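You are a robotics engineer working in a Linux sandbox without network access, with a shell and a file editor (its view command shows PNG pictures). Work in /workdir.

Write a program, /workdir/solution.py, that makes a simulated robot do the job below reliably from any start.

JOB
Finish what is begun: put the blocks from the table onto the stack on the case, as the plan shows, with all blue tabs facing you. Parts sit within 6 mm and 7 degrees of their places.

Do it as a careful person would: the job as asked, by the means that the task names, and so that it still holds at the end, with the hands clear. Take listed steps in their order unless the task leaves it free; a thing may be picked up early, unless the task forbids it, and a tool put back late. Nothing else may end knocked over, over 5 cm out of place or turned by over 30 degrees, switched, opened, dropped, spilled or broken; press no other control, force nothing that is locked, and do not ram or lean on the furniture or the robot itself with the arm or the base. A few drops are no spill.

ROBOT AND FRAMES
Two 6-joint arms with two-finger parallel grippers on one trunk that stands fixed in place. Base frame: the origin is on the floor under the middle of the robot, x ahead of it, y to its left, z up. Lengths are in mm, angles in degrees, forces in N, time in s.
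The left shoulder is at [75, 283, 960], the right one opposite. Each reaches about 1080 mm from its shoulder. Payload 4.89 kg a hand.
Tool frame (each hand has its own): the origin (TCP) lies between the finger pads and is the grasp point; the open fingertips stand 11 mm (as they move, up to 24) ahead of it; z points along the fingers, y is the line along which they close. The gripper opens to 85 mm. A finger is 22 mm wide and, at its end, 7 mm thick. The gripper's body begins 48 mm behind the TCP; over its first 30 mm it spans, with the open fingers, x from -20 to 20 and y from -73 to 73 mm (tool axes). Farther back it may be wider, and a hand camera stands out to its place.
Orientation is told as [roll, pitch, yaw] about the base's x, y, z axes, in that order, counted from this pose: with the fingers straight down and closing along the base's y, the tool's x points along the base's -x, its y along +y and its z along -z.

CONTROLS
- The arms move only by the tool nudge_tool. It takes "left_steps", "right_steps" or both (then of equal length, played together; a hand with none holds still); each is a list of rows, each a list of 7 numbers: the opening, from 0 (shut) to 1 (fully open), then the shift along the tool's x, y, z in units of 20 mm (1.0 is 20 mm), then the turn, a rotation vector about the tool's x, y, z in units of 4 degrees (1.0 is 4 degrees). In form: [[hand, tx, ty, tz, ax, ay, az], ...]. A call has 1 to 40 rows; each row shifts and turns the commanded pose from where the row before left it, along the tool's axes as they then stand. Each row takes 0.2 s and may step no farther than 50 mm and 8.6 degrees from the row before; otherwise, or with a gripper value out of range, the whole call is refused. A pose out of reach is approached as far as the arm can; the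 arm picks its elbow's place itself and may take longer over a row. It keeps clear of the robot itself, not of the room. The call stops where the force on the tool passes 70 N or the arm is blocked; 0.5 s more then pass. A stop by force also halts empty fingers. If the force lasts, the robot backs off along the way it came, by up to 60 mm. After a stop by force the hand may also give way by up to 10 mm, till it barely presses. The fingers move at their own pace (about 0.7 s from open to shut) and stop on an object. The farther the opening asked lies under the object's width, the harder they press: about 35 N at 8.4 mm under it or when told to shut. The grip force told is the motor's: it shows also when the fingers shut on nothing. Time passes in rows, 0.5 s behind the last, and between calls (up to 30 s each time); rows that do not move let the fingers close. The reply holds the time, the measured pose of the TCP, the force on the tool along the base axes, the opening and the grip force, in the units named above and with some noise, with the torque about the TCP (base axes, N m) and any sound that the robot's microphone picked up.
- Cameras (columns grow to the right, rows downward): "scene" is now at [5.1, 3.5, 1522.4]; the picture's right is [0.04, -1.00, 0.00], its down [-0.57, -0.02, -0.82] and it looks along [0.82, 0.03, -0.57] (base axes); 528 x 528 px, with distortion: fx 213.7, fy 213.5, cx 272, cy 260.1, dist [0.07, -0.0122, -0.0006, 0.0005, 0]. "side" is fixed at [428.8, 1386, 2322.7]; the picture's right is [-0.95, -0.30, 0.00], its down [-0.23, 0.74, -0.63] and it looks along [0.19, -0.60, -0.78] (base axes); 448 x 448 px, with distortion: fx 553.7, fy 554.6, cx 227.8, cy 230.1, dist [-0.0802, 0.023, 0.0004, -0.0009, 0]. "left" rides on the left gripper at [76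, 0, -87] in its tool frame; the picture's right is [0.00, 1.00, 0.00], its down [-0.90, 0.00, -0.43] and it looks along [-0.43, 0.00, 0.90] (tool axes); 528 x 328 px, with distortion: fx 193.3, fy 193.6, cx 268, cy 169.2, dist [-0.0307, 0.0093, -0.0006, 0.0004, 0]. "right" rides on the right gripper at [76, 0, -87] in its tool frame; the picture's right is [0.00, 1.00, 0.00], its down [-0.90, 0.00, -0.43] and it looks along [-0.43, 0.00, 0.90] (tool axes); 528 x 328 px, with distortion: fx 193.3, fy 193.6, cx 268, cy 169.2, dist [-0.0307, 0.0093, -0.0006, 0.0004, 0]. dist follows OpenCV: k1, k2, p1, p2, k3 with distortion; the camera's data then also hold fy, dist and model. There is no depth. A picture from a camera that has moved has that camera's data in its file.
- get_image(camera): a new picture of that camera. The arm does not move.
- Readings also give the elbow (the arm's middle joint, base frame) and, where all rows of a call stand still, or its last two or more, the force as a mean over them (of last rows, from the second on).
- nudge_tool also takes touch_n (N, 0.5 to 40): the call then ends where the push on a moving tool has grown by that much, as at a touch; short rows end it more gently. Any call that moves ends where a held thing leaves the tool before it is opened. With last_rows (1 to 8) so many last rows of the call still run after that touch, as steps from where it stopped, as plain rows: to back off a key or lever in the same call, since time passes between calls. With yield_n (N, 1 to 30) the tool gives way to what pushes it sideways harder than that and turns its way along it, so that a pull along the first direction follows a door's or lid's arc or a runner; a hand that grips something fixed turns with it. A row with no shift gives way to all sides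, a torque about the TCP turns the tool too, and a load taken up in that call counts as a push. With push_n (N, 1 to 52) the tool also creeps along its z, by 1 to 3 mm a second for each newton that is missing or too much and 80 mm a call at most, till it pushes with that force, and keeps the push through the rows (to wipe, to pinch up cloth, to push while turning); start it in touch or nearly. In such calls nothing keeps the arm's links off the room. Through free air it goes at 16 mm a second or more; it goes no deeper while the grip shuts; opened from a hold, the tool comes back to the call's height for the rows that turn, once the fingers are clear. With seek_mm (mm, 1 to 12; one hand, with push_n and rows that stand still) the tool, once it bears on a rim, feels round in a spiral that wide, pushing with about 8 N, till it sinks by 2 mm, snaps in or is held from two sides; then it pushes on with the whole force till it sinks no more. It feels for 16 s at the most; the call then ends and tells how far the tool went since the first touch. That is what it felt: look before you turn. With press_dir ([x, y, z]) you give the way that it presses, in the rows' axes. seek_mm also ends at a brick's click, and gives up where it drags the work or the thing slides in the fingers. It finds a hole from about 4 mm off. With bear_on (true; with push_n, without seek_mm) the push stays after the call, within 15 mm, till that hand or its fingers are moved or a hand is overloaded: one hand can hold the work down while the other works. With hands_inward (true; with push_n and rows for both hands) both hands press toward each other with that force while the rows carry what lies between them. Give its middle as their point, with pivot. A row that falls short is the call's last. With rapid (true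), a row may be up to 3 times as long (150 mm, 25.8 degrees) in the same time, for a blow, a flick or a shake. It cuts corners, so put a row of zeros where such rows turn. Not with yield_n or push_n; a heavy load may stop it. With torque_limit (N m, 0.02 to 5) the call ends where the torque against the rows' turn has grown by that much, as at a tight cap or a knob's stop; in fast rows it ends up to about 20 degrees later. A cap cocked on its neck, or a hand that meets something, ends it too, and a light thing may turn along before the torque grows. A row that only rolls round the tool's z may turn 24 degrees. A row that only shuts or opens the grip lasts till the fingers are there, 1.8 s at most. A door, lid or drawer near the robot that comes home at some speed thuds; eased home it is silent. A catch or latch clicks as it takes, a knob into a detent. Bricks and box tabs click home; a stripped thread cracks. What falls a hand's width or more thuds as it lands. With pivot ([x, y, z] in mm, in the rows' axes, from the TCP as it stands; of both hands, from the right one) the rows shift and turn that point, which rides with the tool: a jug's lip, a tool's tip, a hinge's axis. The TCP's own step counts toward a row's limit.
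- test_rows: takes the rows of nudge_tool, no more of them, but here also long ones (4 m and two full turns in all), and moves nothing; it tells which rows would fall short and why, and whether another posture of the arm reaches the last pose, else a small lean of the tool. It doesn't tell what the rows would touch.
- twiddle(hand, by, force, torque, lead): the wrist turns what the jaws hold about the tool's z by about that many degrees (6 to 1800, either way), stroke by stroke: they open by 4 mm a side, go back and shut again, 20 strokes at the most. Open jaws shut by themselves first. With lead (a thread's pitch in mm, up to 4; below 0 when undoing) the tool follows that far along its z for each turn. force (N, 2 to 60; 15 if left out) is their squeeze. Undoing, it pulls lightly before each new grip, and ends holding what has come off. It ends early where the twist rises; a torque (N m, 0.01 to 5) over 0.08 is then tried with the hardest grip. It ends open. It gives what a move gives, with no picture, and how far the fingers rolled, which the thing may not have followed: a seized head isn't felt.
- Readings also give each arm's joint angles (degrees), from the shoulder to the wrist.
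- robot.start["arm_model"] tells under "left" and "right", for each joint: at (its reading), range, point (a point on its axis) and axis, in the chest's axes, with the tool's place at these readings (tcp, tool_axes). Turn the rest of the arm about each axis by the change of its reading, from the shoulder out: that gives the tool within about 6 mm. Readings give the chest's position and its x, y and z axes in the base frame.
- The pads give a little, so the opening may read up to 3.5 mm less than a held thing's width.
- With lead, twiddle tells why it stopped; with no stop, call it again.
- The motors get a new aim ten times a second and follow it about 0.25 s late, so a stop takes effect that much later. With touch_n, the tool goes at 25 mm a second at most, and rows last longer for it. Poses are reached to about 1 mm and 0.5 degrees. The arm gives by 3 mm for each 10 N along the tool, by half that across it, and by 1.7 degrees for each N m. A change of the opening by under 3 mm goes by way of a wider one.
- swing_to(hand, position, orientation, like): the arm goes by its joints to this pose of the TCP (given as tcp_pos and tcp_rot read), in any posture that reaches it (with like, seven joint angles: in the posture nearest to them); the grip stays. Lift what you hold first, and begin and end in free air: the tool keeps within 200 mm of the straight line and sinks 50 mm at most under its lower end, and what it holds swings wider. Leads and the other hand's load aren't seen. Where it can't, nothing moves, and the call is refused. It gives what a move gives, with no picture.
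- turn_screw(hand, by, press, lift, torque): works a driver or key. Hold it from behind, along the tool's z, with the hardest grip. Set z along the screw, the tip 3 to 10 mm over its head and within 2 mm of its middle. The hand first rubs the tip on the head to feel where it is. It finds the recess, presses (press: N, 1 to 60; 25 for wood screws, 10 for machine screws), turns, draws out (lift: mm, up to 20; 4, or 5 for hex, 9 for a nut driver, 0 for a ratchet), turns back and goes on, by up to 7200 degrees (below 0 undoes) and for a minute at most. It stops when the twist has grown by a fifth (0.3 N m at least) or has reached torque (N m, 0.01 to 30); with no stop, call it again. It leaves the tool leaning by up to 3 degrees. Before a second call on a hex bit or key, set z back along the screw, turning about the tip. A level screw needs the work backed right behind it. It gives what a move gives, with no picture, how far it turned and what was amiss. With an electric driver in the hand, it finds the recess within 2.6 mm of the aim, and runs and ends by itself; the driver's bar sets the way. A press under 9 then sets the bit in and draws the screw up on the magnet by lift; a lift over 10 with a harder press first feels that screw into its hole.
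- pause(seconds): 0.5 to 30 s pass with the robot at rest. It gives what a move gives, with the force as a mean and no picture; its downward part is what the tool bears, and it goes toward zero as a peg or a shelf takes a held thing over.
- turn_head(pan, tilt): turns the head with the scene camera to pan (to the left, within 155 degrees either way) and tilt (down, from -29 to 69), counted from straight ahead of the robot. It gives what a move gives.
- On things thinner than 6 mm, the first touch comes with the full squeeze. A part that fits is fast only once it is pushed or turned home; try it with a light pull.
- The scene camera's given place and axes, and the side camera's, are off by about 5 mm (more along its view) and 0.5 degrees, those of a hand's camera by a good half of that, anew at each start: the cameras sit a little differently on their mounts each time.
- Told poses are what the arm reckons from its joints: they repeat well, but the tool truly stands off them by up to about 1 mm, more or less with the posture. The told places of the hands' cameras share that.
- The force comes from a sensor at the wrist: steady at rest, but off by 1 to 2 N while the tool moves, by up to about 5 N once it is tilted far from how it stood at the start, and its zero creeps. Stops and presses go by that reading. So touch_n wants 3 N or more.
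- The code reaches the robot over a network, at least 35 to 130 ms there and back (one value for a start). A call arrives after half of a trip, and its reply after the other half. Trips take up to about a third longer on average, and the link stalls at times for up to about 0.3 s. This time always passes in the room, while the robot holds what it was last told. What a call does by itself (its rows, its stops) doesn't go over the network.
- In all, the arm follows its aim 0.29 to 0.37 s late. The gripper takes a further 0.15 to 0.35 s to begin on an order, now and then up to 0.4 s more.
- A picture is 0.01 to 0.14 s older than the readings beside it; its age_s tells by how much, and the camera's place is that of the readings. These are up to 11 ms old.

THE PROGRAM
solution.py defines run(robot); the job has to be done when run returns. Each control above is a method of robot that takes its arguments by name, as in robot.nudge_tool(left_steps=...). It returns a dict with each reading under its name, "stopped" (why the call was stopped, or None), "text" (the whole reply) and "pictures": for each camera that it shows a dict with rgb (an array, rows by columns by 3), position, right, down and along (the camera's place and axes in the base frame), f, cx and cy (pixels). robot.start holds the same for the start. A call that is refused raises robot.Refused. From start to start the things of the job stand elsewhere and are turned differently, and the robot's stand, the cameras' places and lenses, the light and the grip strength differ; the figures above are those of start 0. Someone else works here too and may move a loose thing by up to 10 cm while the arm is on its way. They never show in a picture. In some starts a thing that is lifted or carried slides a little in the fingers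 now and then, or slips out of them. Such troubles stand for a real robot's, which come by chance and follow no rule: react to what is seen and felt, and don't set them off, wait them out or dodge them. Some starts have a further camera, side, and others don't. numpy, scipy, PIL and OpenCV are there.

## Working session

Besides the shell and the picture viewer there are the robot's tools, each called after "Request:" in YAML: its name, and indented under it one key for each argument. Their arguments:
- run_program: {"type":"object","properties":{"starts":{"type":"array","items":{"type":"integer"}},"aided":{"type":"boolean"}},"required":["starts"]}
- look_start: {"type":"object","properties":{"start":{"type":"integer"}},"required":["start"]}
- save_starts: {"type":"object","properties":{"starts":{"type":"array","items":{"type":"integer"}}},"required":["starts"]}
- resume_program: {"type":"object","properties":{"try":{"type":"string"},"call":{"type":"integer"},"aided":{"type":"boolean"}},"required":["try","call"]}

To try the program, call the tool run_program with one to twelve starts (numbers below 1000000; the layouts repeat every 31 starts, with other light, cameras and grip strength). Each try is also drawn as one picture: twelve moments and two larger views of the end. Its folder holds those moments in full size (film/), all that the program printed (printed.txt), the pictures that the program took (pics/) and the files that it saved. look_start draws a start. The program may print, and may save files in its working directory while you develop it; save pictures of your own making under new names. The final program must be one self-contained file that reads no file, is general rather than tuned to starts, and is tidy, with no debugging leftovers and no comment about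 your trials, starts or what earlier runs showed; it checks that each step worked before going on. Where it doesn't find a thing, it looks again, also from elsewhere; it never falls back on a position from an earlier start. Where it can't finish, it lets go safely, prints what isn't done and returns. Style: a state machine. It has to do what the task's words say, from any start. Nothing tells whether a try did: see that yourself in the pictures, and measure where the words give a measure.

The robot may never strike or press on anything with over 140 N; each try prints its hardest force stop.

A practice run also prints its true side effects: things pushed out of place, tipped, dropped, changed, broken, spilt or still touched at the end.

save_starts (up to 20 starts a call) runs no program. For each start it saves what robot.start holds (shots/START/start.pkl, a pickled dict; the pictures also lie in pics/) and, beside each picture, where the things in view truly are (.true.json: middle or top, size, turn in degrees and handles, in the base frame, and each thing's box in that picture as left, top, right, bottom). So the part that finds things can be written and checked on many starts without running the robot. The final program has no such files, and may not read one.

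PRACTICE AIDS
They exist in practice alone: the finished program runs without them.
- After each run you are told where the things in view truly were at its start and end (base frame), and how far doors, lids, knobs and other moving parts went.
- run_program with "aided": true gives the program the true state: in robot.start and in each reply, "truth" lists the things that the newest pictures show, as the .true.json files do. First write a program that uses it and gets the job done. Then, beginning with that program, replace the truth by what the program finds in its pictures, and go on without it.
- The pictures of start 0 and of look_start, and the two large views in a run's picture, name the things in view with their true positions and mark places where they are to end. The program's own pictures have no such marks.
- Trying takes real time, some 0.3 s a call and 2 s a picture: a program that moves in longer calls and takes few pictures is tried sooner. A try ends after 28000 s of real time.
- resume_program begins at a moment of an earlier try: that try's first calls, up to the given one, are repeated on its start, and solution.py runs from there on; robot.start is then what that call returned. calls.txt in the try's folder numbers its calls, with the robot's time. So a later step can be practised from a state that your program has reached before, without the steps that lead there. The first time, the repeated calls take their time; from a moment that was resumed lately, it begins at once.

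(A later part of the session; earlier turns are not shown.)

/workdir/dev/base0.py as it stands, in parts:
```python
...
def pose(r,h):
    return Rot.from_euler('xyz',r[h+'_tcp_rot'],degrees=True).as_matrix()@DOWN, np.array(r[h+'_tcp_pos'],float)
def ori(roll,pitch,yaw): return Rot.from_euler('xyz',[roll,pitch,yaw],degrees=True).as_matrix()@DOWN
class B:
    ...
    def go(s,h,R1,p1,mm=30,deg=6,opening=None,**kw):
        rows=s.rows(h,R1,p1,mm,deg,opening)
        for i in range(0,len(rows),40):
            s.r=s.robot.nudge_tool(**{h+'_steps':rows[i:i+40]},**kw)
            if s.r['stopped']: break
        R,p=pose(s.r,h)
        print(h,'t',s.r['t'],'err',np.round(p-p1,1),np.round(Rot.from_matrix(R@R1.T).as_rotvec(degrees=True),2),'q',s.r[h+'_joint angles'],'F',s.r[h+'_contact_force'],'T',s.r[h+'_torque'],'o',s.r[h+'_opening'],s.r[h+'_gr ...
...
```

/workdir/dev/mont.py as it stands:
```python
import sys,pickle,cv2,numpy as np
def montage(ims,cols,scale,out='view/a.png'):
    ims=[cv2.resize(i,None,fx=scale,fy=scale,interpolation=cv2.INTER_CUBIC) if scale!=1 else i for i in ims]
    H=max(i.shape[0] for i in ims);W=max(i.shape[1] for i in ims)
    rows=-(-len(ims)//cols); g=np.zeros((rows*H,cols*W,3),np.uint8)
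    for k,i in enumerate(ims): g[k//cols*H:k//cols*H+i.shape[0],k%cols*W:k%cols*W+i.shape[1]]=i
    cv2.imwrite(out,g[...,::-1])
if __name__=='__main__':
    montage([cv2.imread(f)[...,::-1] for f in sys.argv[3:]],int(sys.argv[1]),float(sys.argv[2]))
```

View /workdir/view/a.png

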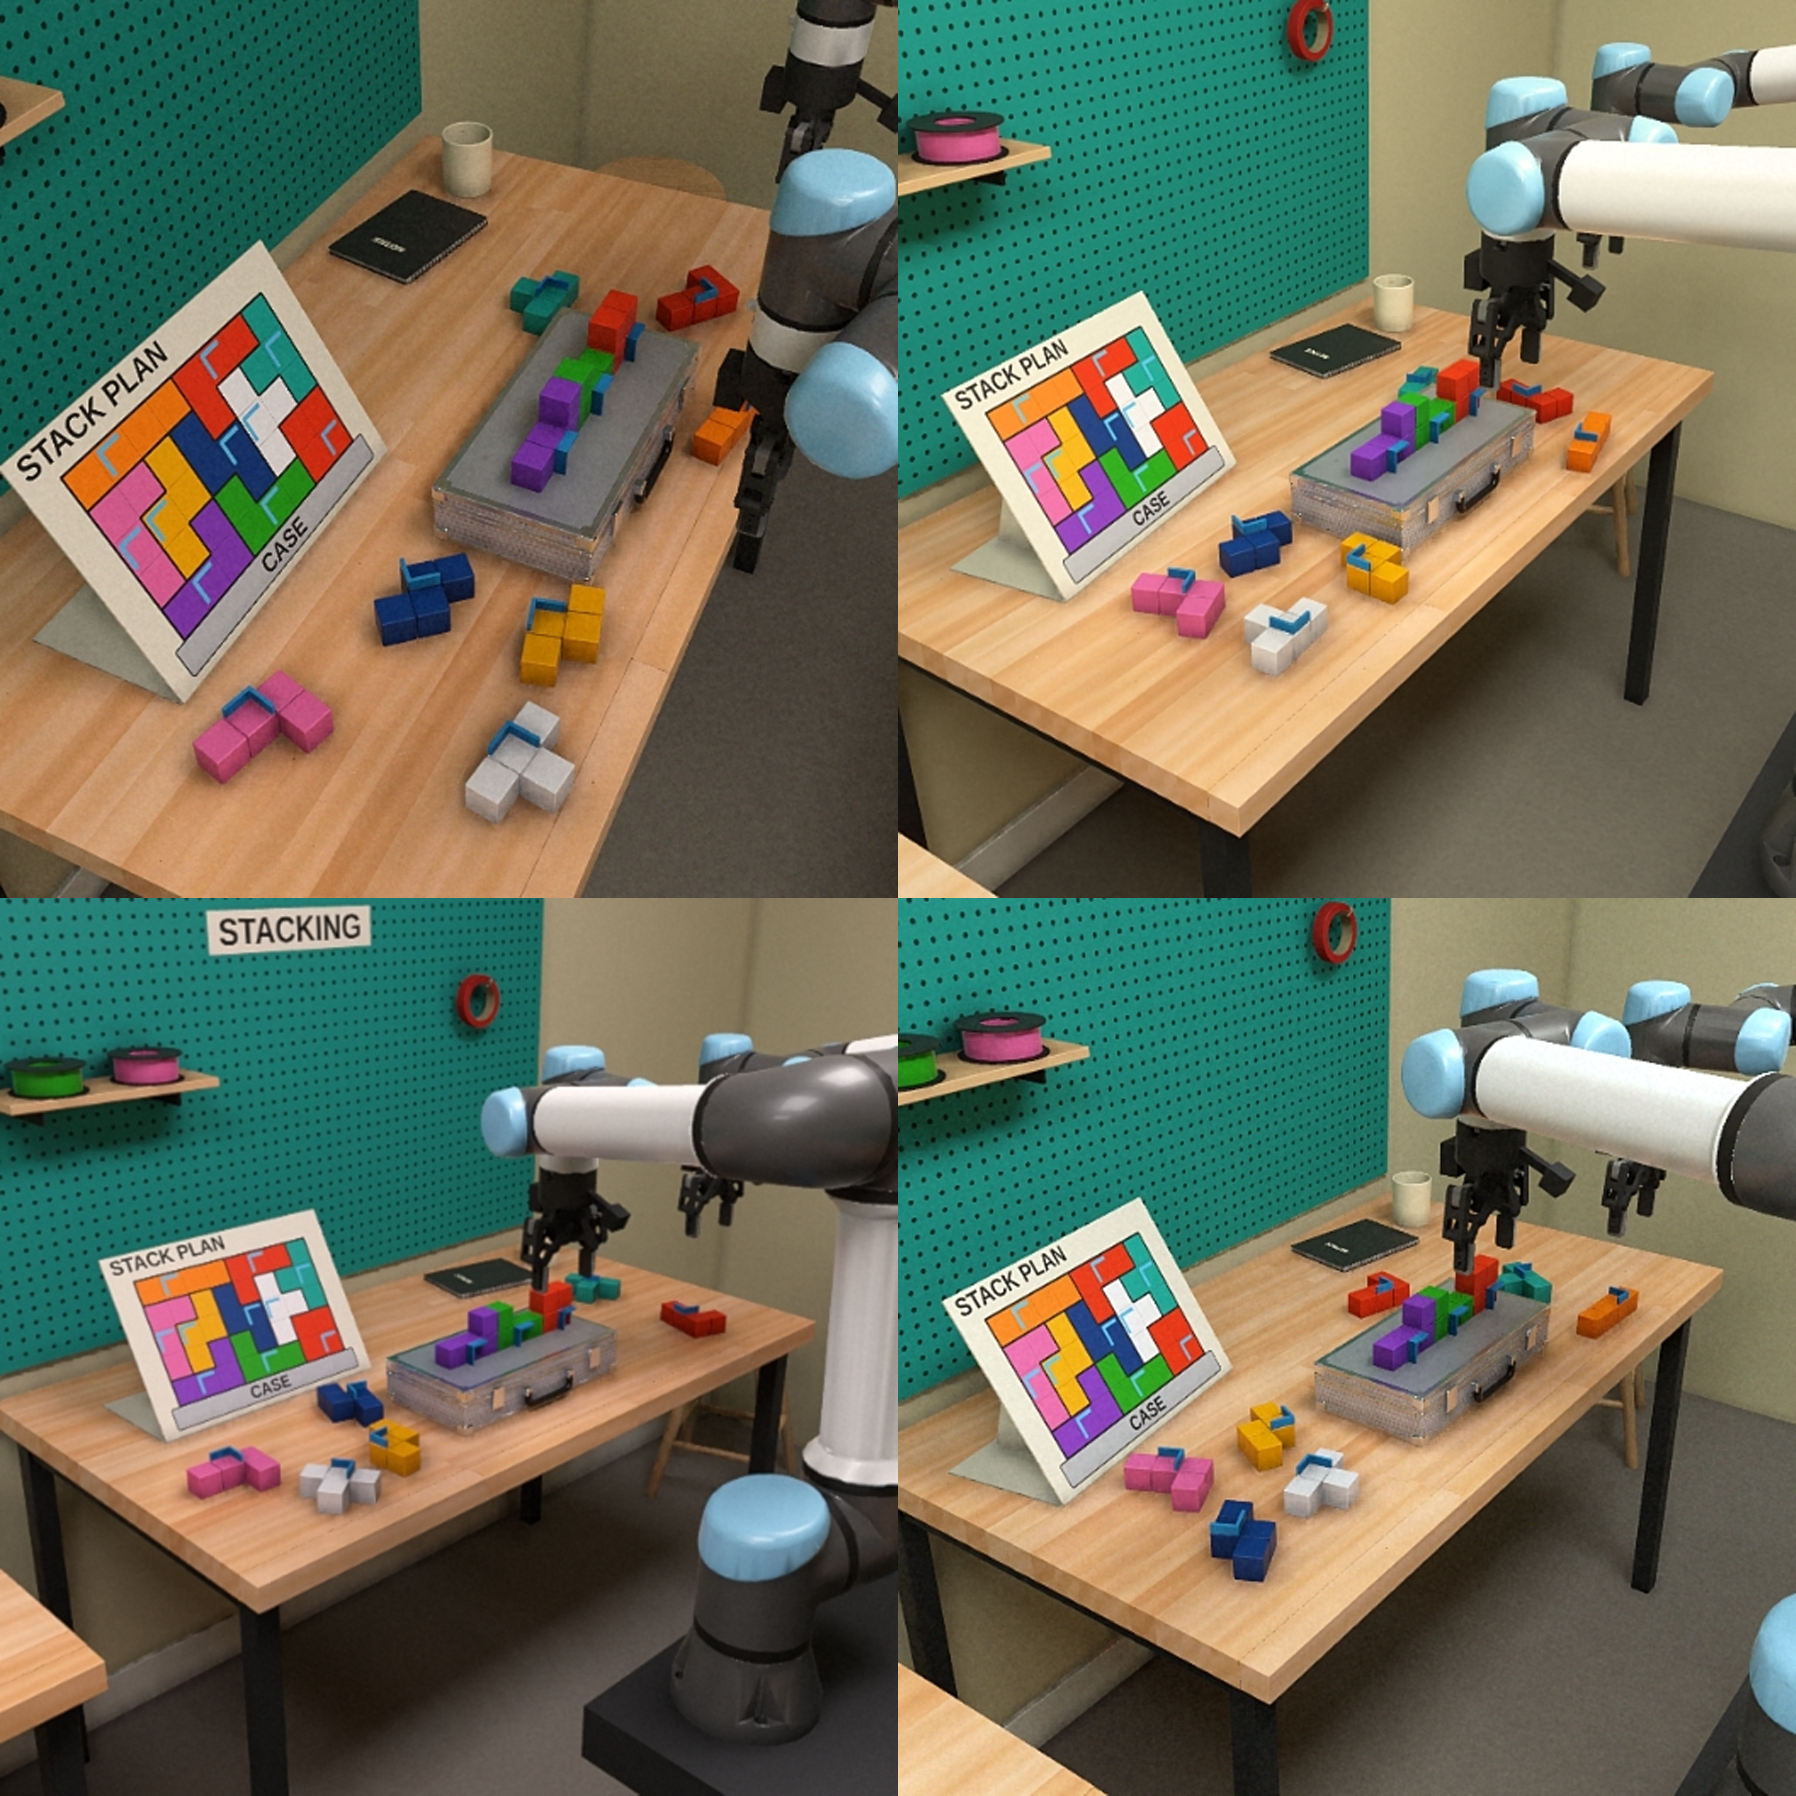

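```bash
cd /workdir; sed -n 33,41p runs/005_start0/printed.txt | cut -c1-200; python3 dev/mont.py 3 1.2 runs/005_start0/pics/0*[1-9]_left.png
```

```text
left t 32.1 err [-0.3  0.2  0.6] [-0.3  0.4  0.1] q [16.3, 56.6, 0.0, 100.9, 247.1, 106.4, -89.6] F [-2.4, 1.1, -0.2] T [-0.03, -0.1, -0.18] o 0.0 27.8 None []
[749.7, 150.3, 930.5] [89.6, -0.3, -89.9] 33.2
[749.7, 150.3, 930.5] [89.6, -0.3, -89.9] 34.1
[749.7, 150.3, 930.5] [89.6, -0.3, -89.9] 35.0
[750.6, 150.4, 930.6] [89.6, -0.3, -89.9] 36.0
[750.8, 151.2, 930.5] [89.6, -0.3, -89.9] 37.0
[750.7, 151.3, 930.6] [89.6, -0.3, -89.9] 37.9
[750.7, 151.3, 930.6] [89.6, -0.3, -89.9] 38.9
t: 38.9
```

View /workdir/view/a.png

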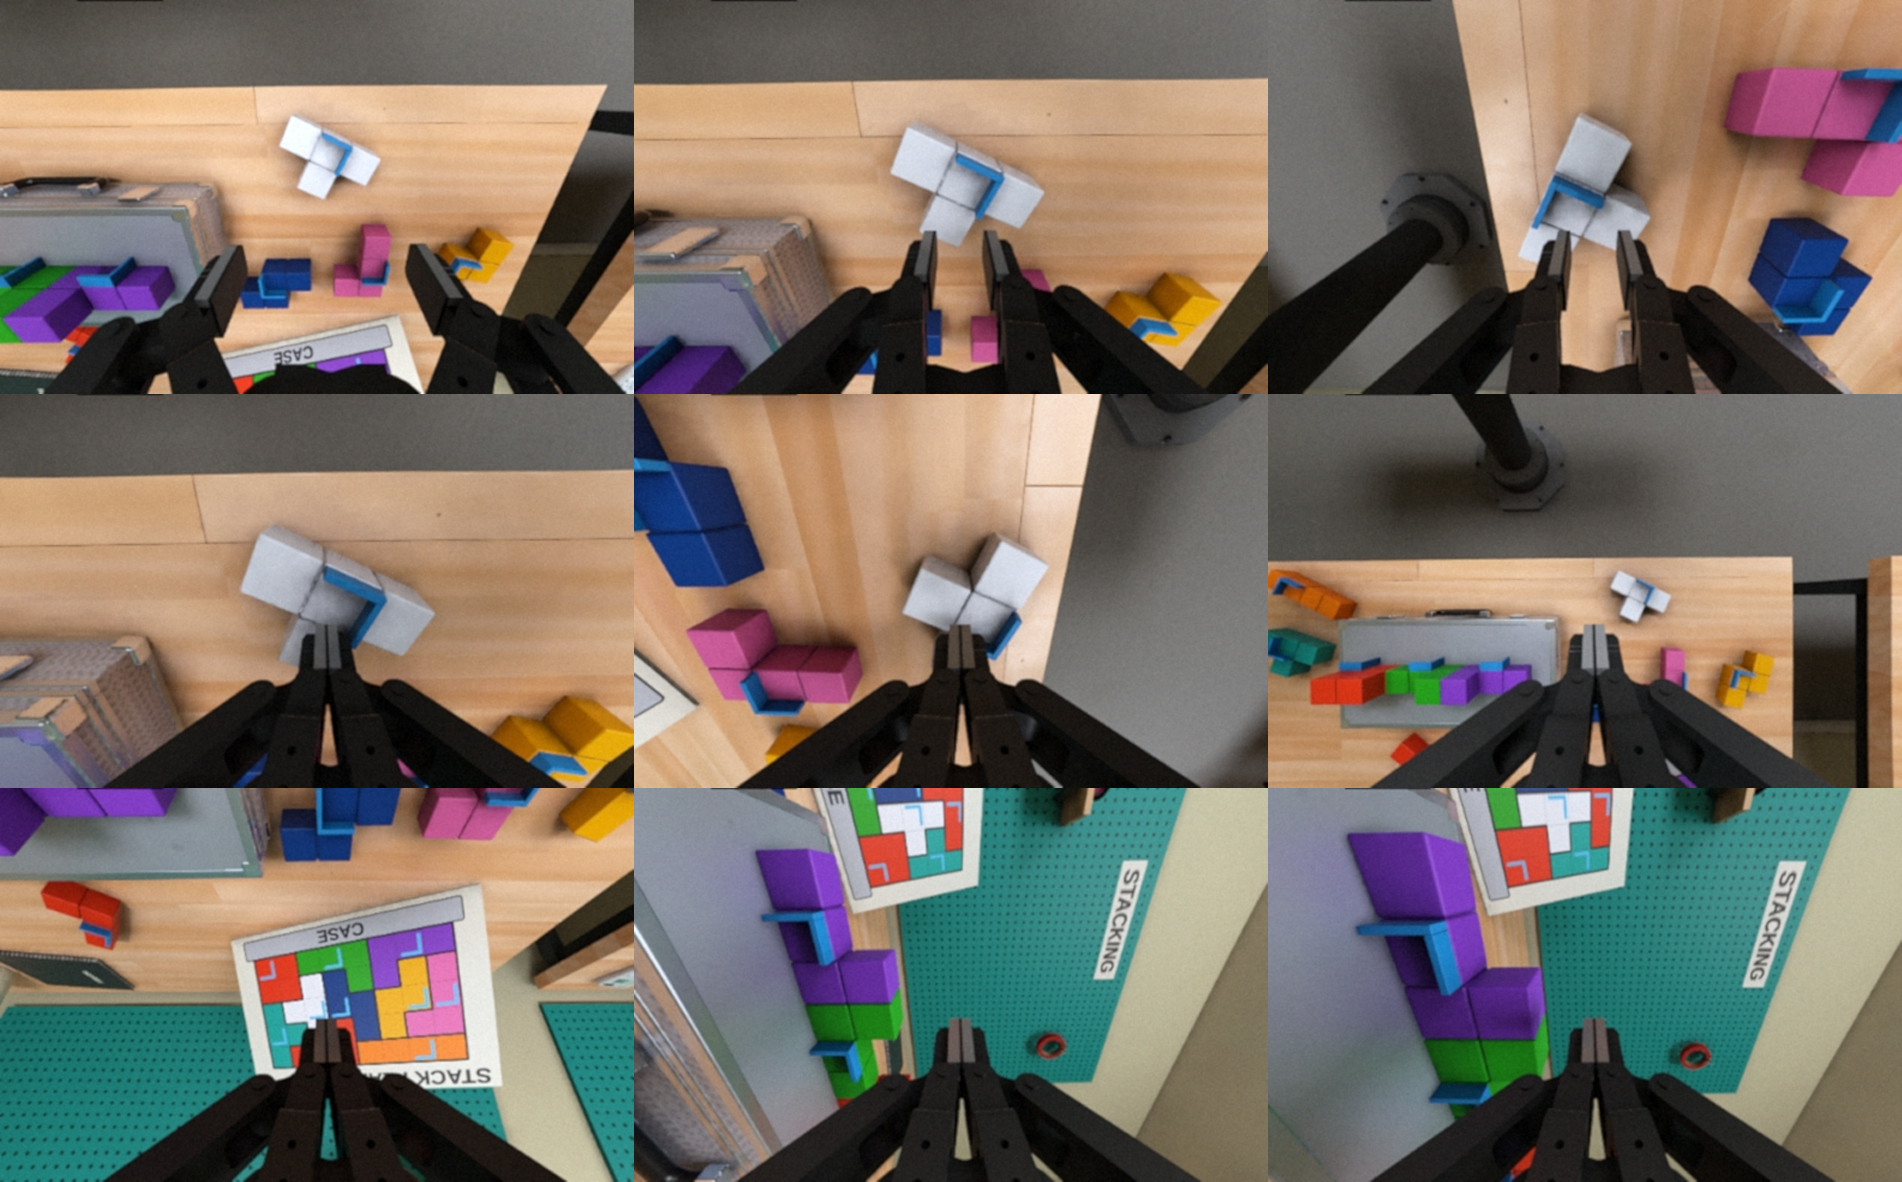

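```bash
cd /workdir; ls runs/005_start0/film; python3 dev/mont.py 3 1.3 runs/005_start0/pics/024_side.png runs/005_start0/pics/019_side.png runs/005_start0/pics/025_scene.png
```

```text
00_0s.png
01_8s.png
02_8s.png
03_15s.png
04_21s.png
05_21s.png
06_27s.png
07_27s.png
08_31s.png
09_37s.png
10_37s.png
11_39s.png
```

View /workdir/runs/005_start0/film.png

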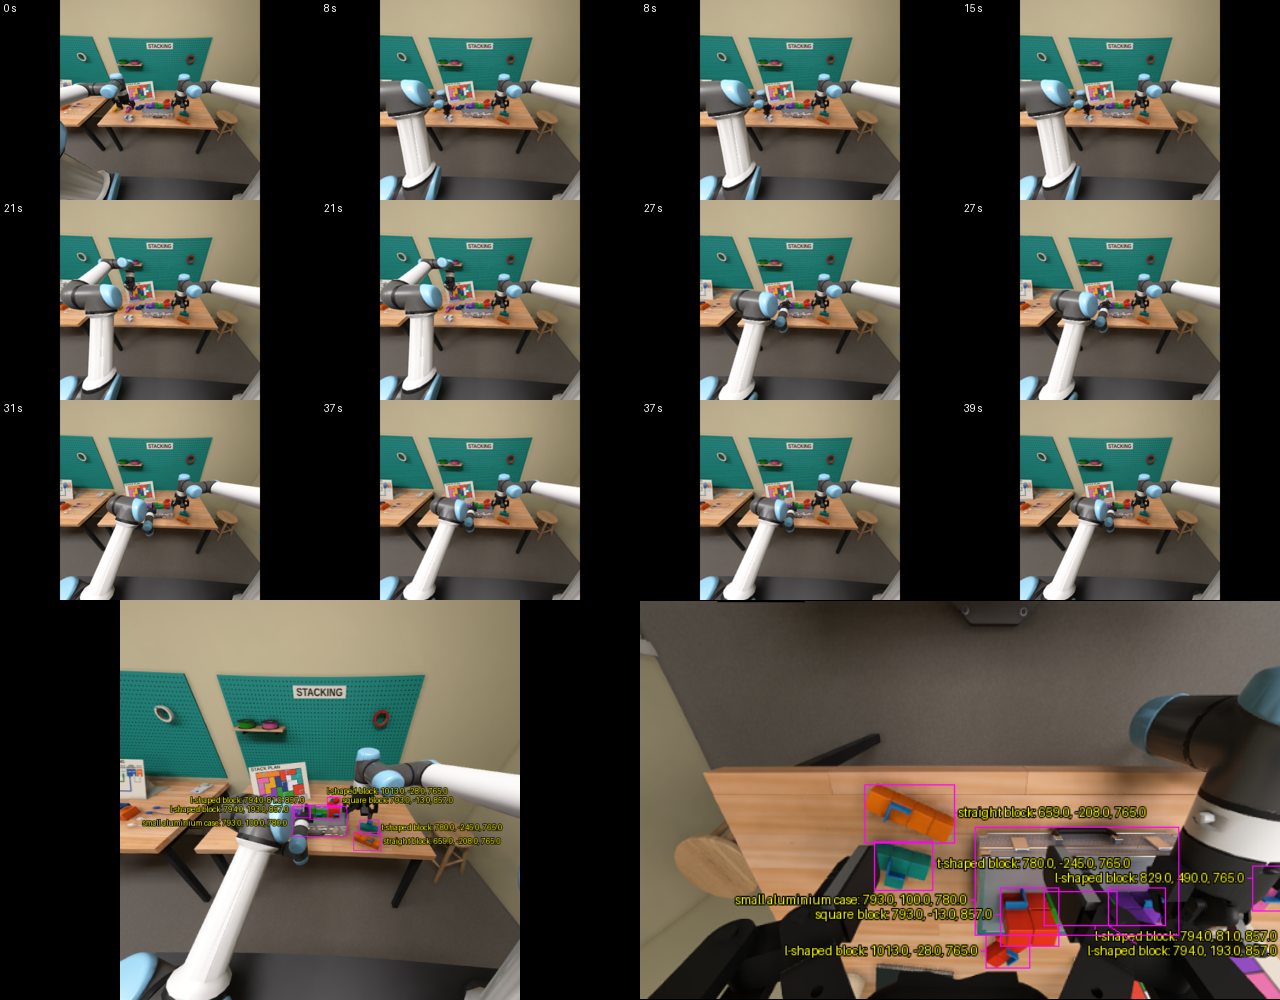

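```bash
cd /workdir; cat > dev/t1.py <<'E'
import sys; sys.path.insert(0,'dev')
from base0 import *; from mont import montage
import cv2
np.set_printoptions(precision=3,suppress=True,linewidth=200)
L=pickle.load(open('runs/005_start0/log.pkl','rb'))
for h,t,r in L:
    if h!='left': continue
    p=r['pictures'][h]; R,x=pose(r,h)
    print(R.T@(p['position']-x),R.T@p['along'],R.T@p['right'],p['age_s'])
ims=[]
for i in range(6):
    r=pickle.load(open(f'shots/{i}/start.pkl','rb'))
    for h in ['left','right']:
        p=r['pictures'][h]; R,x=pose(r,h)
        print(i,h,R.T@(p['position']-x),R.T@p['along'],p['f'],p['fy'],p['cx'],p['cy'],p['dist'])
P=[r['pictures']['left']['rgb'] for h,t,r in L if h=='left']
montage([P[3][95:245,185:385],P[8][20:170,50:250],P[2][85:235,185:385],P[0][178:328,60:260]],2,4.5)
E
python3 dev/t1.py
```

```text
[ 75.904  -0.584 -87.035] [-0.43   0.002  0.903] [ 0.002  1.    -0.002] 0.045
[ 76.247  -0.685 -87.032] [-0.431  0.002  0.903] [ 0.001  1.    -0.001] 0.047
[ 75.603   0.526 -87.137] [-0.429  0.     0.903] [0.001 1.    0.001] 0.029
[ 76.096  -0.747 -86.901] [-0.43   0.002  0.903] [ 0.002  1.    -0.001] 0.048
[ 76.752  -0.018 -87.066] [-0.43   0.001  0.903] [0.002 1.    0.   ] 0.029
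[ 76.233  -0.303 -87.307] [-0.429  0.001  0.903] [0.002 1.    0.   ] 0.029
[ 75.94   -0.604 -86.695] [-0.43   0.003  0.903] [ 0.001  1.    -0.003] 0.025
[ 75.953   0.353 -86.167] [-0.429 -0.001  0.903] [-0.001  1.     0.   ] 0.047
[ 75.548   0.192 -86.472] [-0.429 -0.     0.903] [-0.001  1.     0.   ] 0.034
0 left [ 76.251  -0.533 -86.967] [-0.431  0.002  0.903] 193.3 193.6 268.0 169.2 [-0.031  0.009 -0.001  0.     0.   ]
0 right [ 75.201   0.269 -86.7  ] [-0.43   0.002  0.903] 193.3 193.6 268.0 169.2 [-0.031  0.009 -0.001  0.     0.   ]
1 left [ 77.153  -0.013 -87.566] [-0.43   0.002  0.903] 193.3 193.6 268.0 169.2 [-0.031  0.009 -0.001  0.     0.   ]
1 right [ 76.952  -1.3   -87.066] [-0.43   0.002  0.903] 193.3 193.6 268.0 169.2 [-0.031  0.009 -0.001  0.     0.   ]
2 left [ 77.247   0.44  -87.434] [-0.429 -0.001  0.903] 193.3 193.6 268.0 169.2 [-0.031  0.009 -0.001  0.     0.   ]
2 right [ 77.296  -2.135 -86.8  ] [-0.43  -0.     0.903] 193.3 193.6 268.0 169.2 [-0.031  0.009 -0.001  0.     0.   ]
3 left [ 76.053   0.468 -87.167] [-0.43  -0.     0.903] 193.3 193.6 268.0 169.2 [-0.031  0.009 -0.001  0.     0.   ]
3 right [ 77.4   1.  -87. ] [-0.429 -0.     0.903] 193.3 193.6 268.0 169.2 [-0.031  0.009 -0.001  0.     0.   ]
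4 left [ 75.848  -0.5   -87.133] [-0.43  -0.001  0.903] 193.3 193.6 268.0 169.2 [-0.031  0.009 -0.001  0.     0.   ]
4 right [ 75.1   1.2 -86.8] [-0.43  -0.001  0.903] 193.3 193.6 268.0 169.2 [-0.031  0.009 -0.001  0.     0.   ]
5 left [ 77.1  -0.1 -87.1] [-0.432  0.001  0.902] 193.3 193.6 268.0 169.2 [-0.031  0.009 -0.001  0.     0.   ]
5 right [ 76.852  -1.8   -86.766] [-0.432  0.002  0.902] 193.3 193.6 268.0 169.2 [-0.031  0.009 -0.001  0.     0.   ]
```

View /workdir/view/a.png

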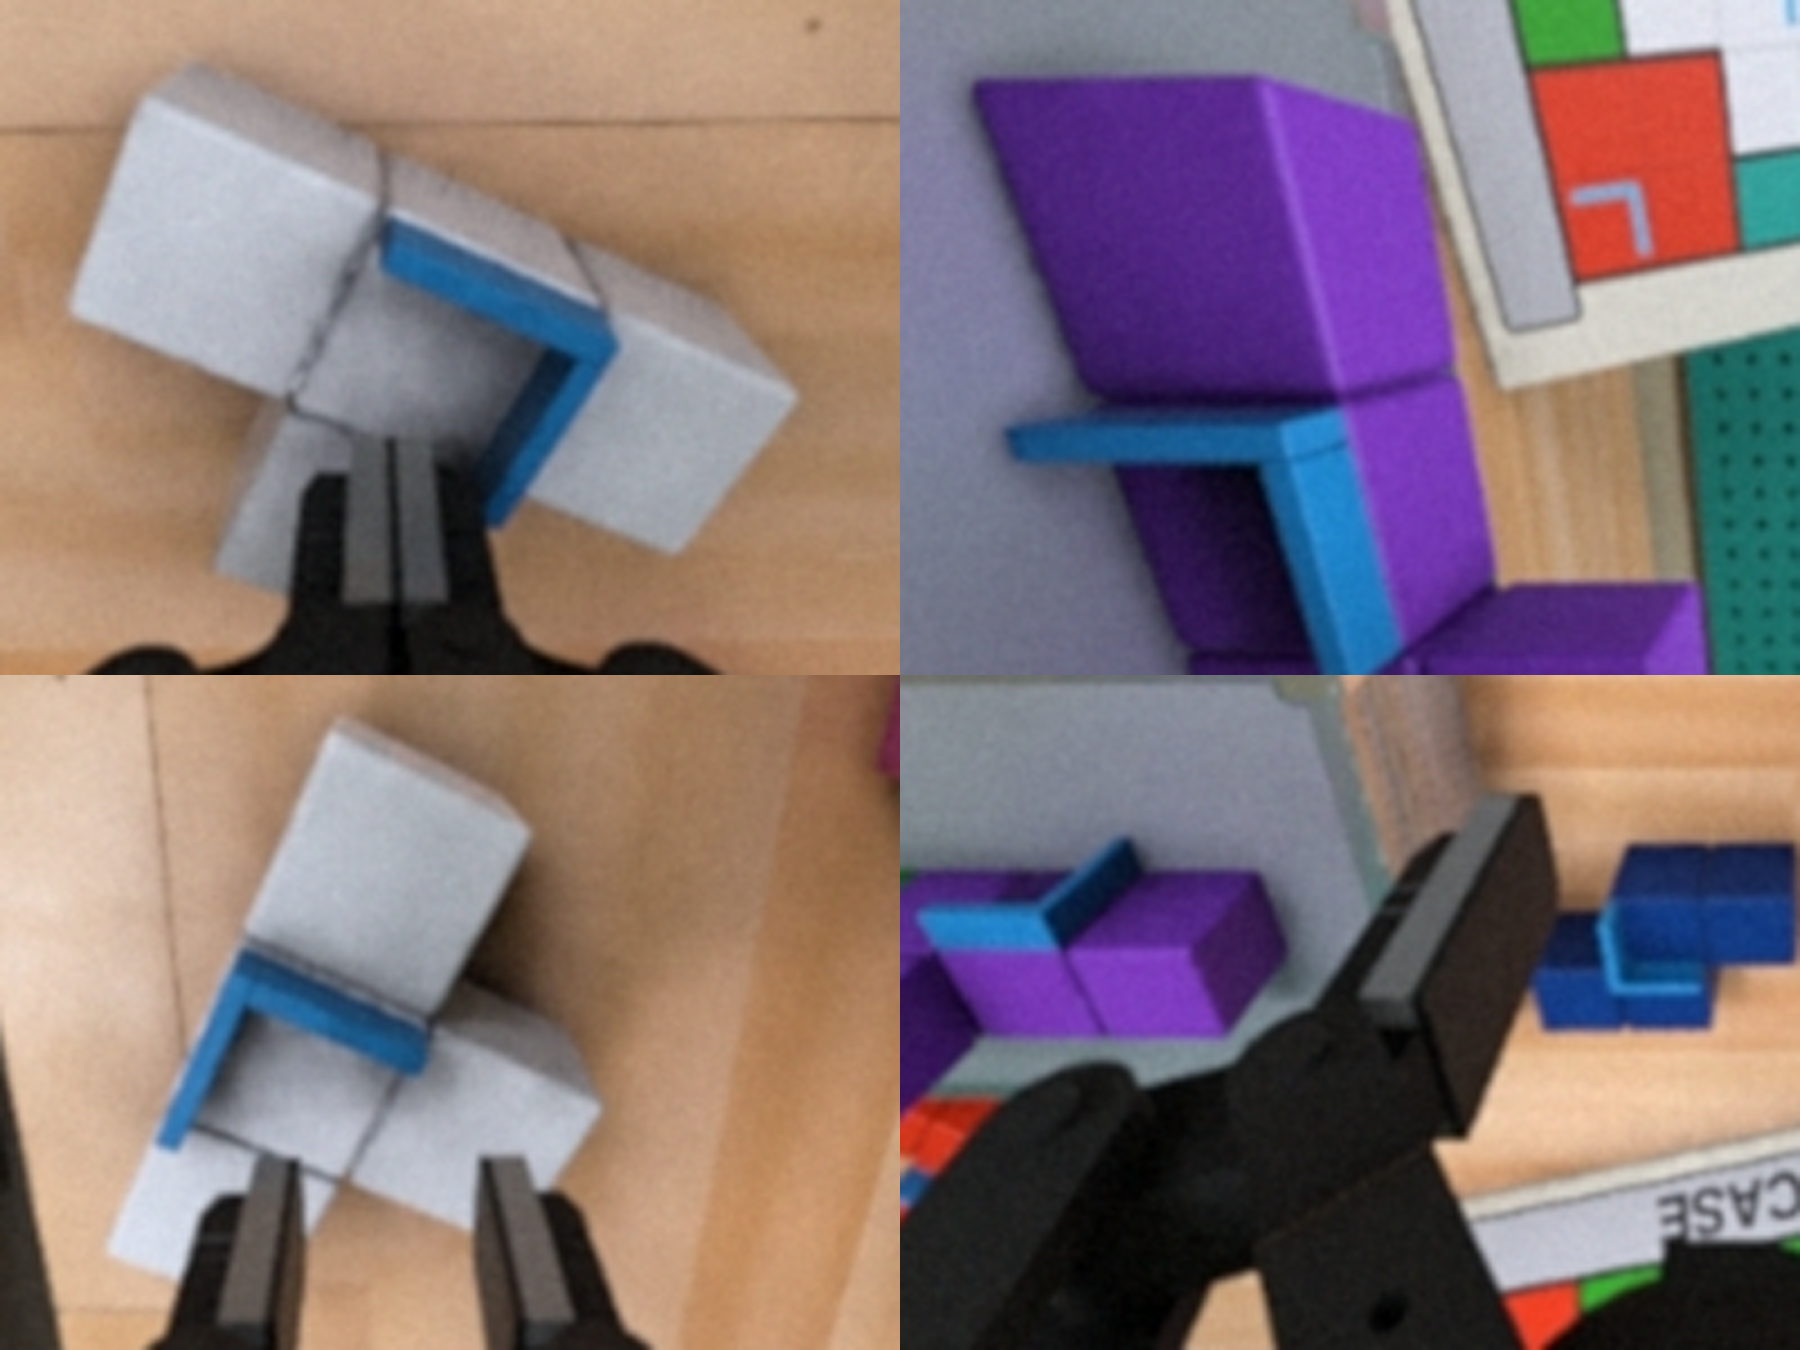

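```bash
cd /workdir; cat > dev/t2.py <<'E'
import sys; sys.path.insert(0,'dev')
from base0 import *; from mont import montage
import cv2
s=pickle.load(open('shots/4/start.pkl','rb'))
im=s['pictures']['scene']['rgb']
src=np.float32([[61,479],[262,293],[352,438],[183,640]])/1.7
H=cv2.getPerspectiveTransform(src,np.float32([[60,60],[700,60],[700,460],[60,460]]))
montage([cv2.warpPerspective(im,H,(760,540),flags=cv2.INTER_CUBIC)],1,1)
E
python3 dev/t2.py
cat dev/base0.py > solution.py; cat >> solution.py <<'E'
def run(robot):
    b=B(robot)
    h='left'
    b.go(h,ori(0,-90,0),[680,300,1050],mm=45,deg=8)
    R=np.array([[0,0,1],[1,0,0],[0,1,0.]])
    b.go(h,R,[740,150,1000],mm=45,deg=8)
    def step(d,n=1,**kw):
        p0=np.array(b.r['left_tcp_pos']);t0=b.r['t']
        v=R.T@np.array(d,float)/20/n
        b.r=robot.nudge_tool(left_steps=[[1,*v,0,0,0]]*n,**kw)
        print(d,n,np.round(np.array(b.r['left_tcp_pos'])-p0-d,1),b.r['left_tcp_pos'],b.r['left_tcp_rot'],round(b.r['t']-t0,1),b.r['left_contact_force'],b.r['stopped'])
    for k in range(10): step([0,0.3,0])
    for k in range(6): step([0,-1,0])
    for k in range(4): step([0,0,-10],3); step([0,0,10],3)
    for k in range(5): step([0,0,-5],3,touch_n=3)
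    for k in range(3): step([0,40,0],2); step([0,-40,0],2)
E
```

```text
(no output)
```

Request:
run_program:
  starts: [0]
  aided: true

```text
start 0: the program ran to its end; ended at 46 s after 37 calls; force stops 0; side effects: none; picture: runs/006_start0/film.png
truly, at the start (base frame, mm): square block middle [793.0, -13.0, 857.0], turned -90.0 degrees; l-shaped block middle [794.0, 81.0, 857.0], turned -90.0 degrees; l-shaped block middle [794.0, 193.0, 857.0], turned -90.0 degrees; zigzag block middle [834.0, 654.0, 765.0], turned 75.0 degrees; zigzag block middle [872.0, 361.0, 765.0], turned -180.0 degrees; t-shaped block middle [677.0, 437.0, 765.0], turned -26.0 degrees; l-shaped block middle [829.0, 490.0, 765.0], turned -92.0 degrees; t-shaped block middle [780.0, -245.0, 765.0], turned 161.0 degrees; l-shaped block middle [1013.0, -28.0, 765.0], turned -40.0 degrees; straight block middle [659.0, -208.0, 765.0], turned 63.0 degrees; small aluminium case middle [793.0, 100.0, 780.0], turned -90.0 degrees
truly, at the end (base frame, mm): square block middle [793.0, -13.0, 857.0], turned -90.0 degrees; l-shaped block middle [794.0, 81.0, 857.0], turned -90.0 degrees; l-shaped block middle [794.0, 193.0, 857.0], turned -90.0 degrees; zigzag block middle [834.0, 654.0, 765.0], turned 75.0 degrees; zigzag block middle [872.0, 361.0, 765.0], turned -180.0 degrees; t-shaped block middle [677.0, 437.0, 765.0], turned -26.0 degrees; l-shaped block middle [829.0, 490.0, 765.0], turned -92.0 degrees; t-shaped block middle [780.0, -245.0, 765.0], turned 161.0 degrees; l-shaped block middle [1013.0, -28.0, 765.0], turned -40.0 degrees; straight block middle [659.0, -208.0, 765.0], turned 63.0 degrees; small aluminium case middle [793.0, 100.0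, 780.0], turned -90.0 degrees
0, 1000.0] [90.2, 0.0, -90.2] 1.0 [-2.3, 0.3, -0.2] None
[0, -1, 0] 1 [0.  0.  0.1] [740.2, 152.0, 1000.1] [90.2, 0.0, -90.2] 0.9 [-2.1, 1.0, -0.8] None
[0, -1, 0] 1 [-0.2 -0.3 -0.2] [740.0, 150.7, 999.9] [90.2, 0.0, -90.2] 0.9 [-2.2, 0.9, -0.4] None
[0, -1, 0] 1 [0.2 0.  0.2] [740.2, 149.7, 1000.1] [90.2, 0.0, -90.2] 1.0 [-2.4, 1.3, -0.1] None
[0, -1, 0] 1 [ 0.   0.1 -0.2] [740.2, 148.8, 999.9] [90.2, 0.0, -90.2] 0.9 [-2.1, 1.4, -0.3] None
[0, -1, 0] 1 [-0.1  0.2  0.1] [740.1, 148.0, 1000.0] [90.2, 0.0, -90.2] 1.0 [-2.2, 0.9, -0.4] None
[0, -1, 0] 1 [ 0.1 -0.3  0. ] [740.2, 146.7, 1000.0] [90.2, 0.0, -90.2] 0.9 [-2.1, 0.9, -0.1] None
[0, 0, -10] 3 [0.  0.4 0.2] [740.2, 147.1, 990.2] [90.2, 0.0, -90.2] 1.4 [-2.3, 0.7, -0.2] None
[0, 0, 10] 3 [ 0.   0.  -0.4] [740.2, 147.1, 999.8] [90.2, 0.0, -90.2] 1.3 [-2.1, 1.2, -0.8] None
[0, 0, -10] 3 [ 0.1 -0.1  0.4] [740.3, 147.0, 990.2] [90.2, 0.0, -90.2] 1.3 [-2.1, 0.9, -0.3] None
[0, 0, 10] 3 [-0.4  0.  -0.6] [739.9, 147.0, 999.6] [90.2, 0.0, -90.2] 1.4 [-2.1, 1.0, -1.1] None
[0, 0, -10] 3 [0.1 0.  0.4] [740.0, 147.0, 990.0] [90.2, 0.0, -90.2] 1.3 [-2.3, 1.1, -0.1] None
[0, 0, 10] 3 [ 0.1 -0.1 -0.4] [740.1, 146.9, 999.6] [90.2, 0.0, -90.2] 1.4 [-2.1, 0.7, -0.8] None
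[0, 0, -10] 3 [-0.1  0.   0.1] [740.0, 146.9, 989.7] [90.2, 0.0, -90.2] 1.3 [-2.4, 1.0, -0.3] None
[0, 0, 10] 3 [-0.1 -0.1  0.2] [739.9, 146.8, 999.9] [90.2, 0.0, -90.2] 1.4 [-2.2, 1.1, -0.8] None
[0, 0, -5] 3 [-0.1  0.1 -0.5] [739.8, 146.9, 994.4] [90.2, 0.0, -90.2] 1.3 [-2.2, 0.7, -0.2] None
[0, 0, -5] 3 [ 0.2 -0.1  0.5] [740.0, 146.8, 989.9] [90.2, 0.0, -90.2] 1.4 [-2.2, 0.6, -0.3] None
[0, 0, -5] 3 [-0.1 -0.2 -0.2] [739.9, 146.6, 984.7] [90.2, 0.0, -90.2] 1.3 [-2.2, 1.0, -0.3] None
[0, 0, -5] 3 [-0.1  0.4 -0.2] [739.8, 147.0, 979.5] [90.2, 0.0, -90.2] 1.3 [-2.6, 0.4, -0.3] None
[0, 0, -5] 3 [ 0.9 -0.3  0.1] [740.7, 146.7, 974.6] [90.2, 0.0, -90.2] 1.4 [-2.2, 0.2, -0.1] None
[0, 40, 0] 2 [-0.3  0.5  0.2] [740.4, 187.2, 974.8] [90.2, 0.0, -90.2] 1.2 [-2.2, 0.3, -0.8] None
[0, -40, 0] 2 [-0.2 -0.4 -0.2] [740.2, 146.8, 974.6] [90.2, 0.0, -90.1] 1.1 [-2.4, 1.1, -0.5] None
[0, 40, 0] 2 [0.4 0.1 0. ] [740.6, 186.9, 974.6] [90.2, 0.0, -90.2] 1.2 [-2.3, 0.7, -0.8] None
[0, -40, 0] 2 [-0.4 -0.2  0.2] [740.2, 146.7, 974.8] [90.2, 0.0, -90.2] 1.1 [-2.5, 1.0, -0.9] None
[0, 40, 0] 2 [0.2 0.2 0.1] [740.4, 186.9, 974.9] [90.2, 0.0, -90.2] 1.1 [-1.9, 0.2, -0.8] None
[0, -40, 0] 2 [ 0.   0.1 -0.4] [740.4, 147.0, 974.5] [90.2, 0.0, -90.2] 1.2 [-2.0, 1.2, -0.8] None
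```

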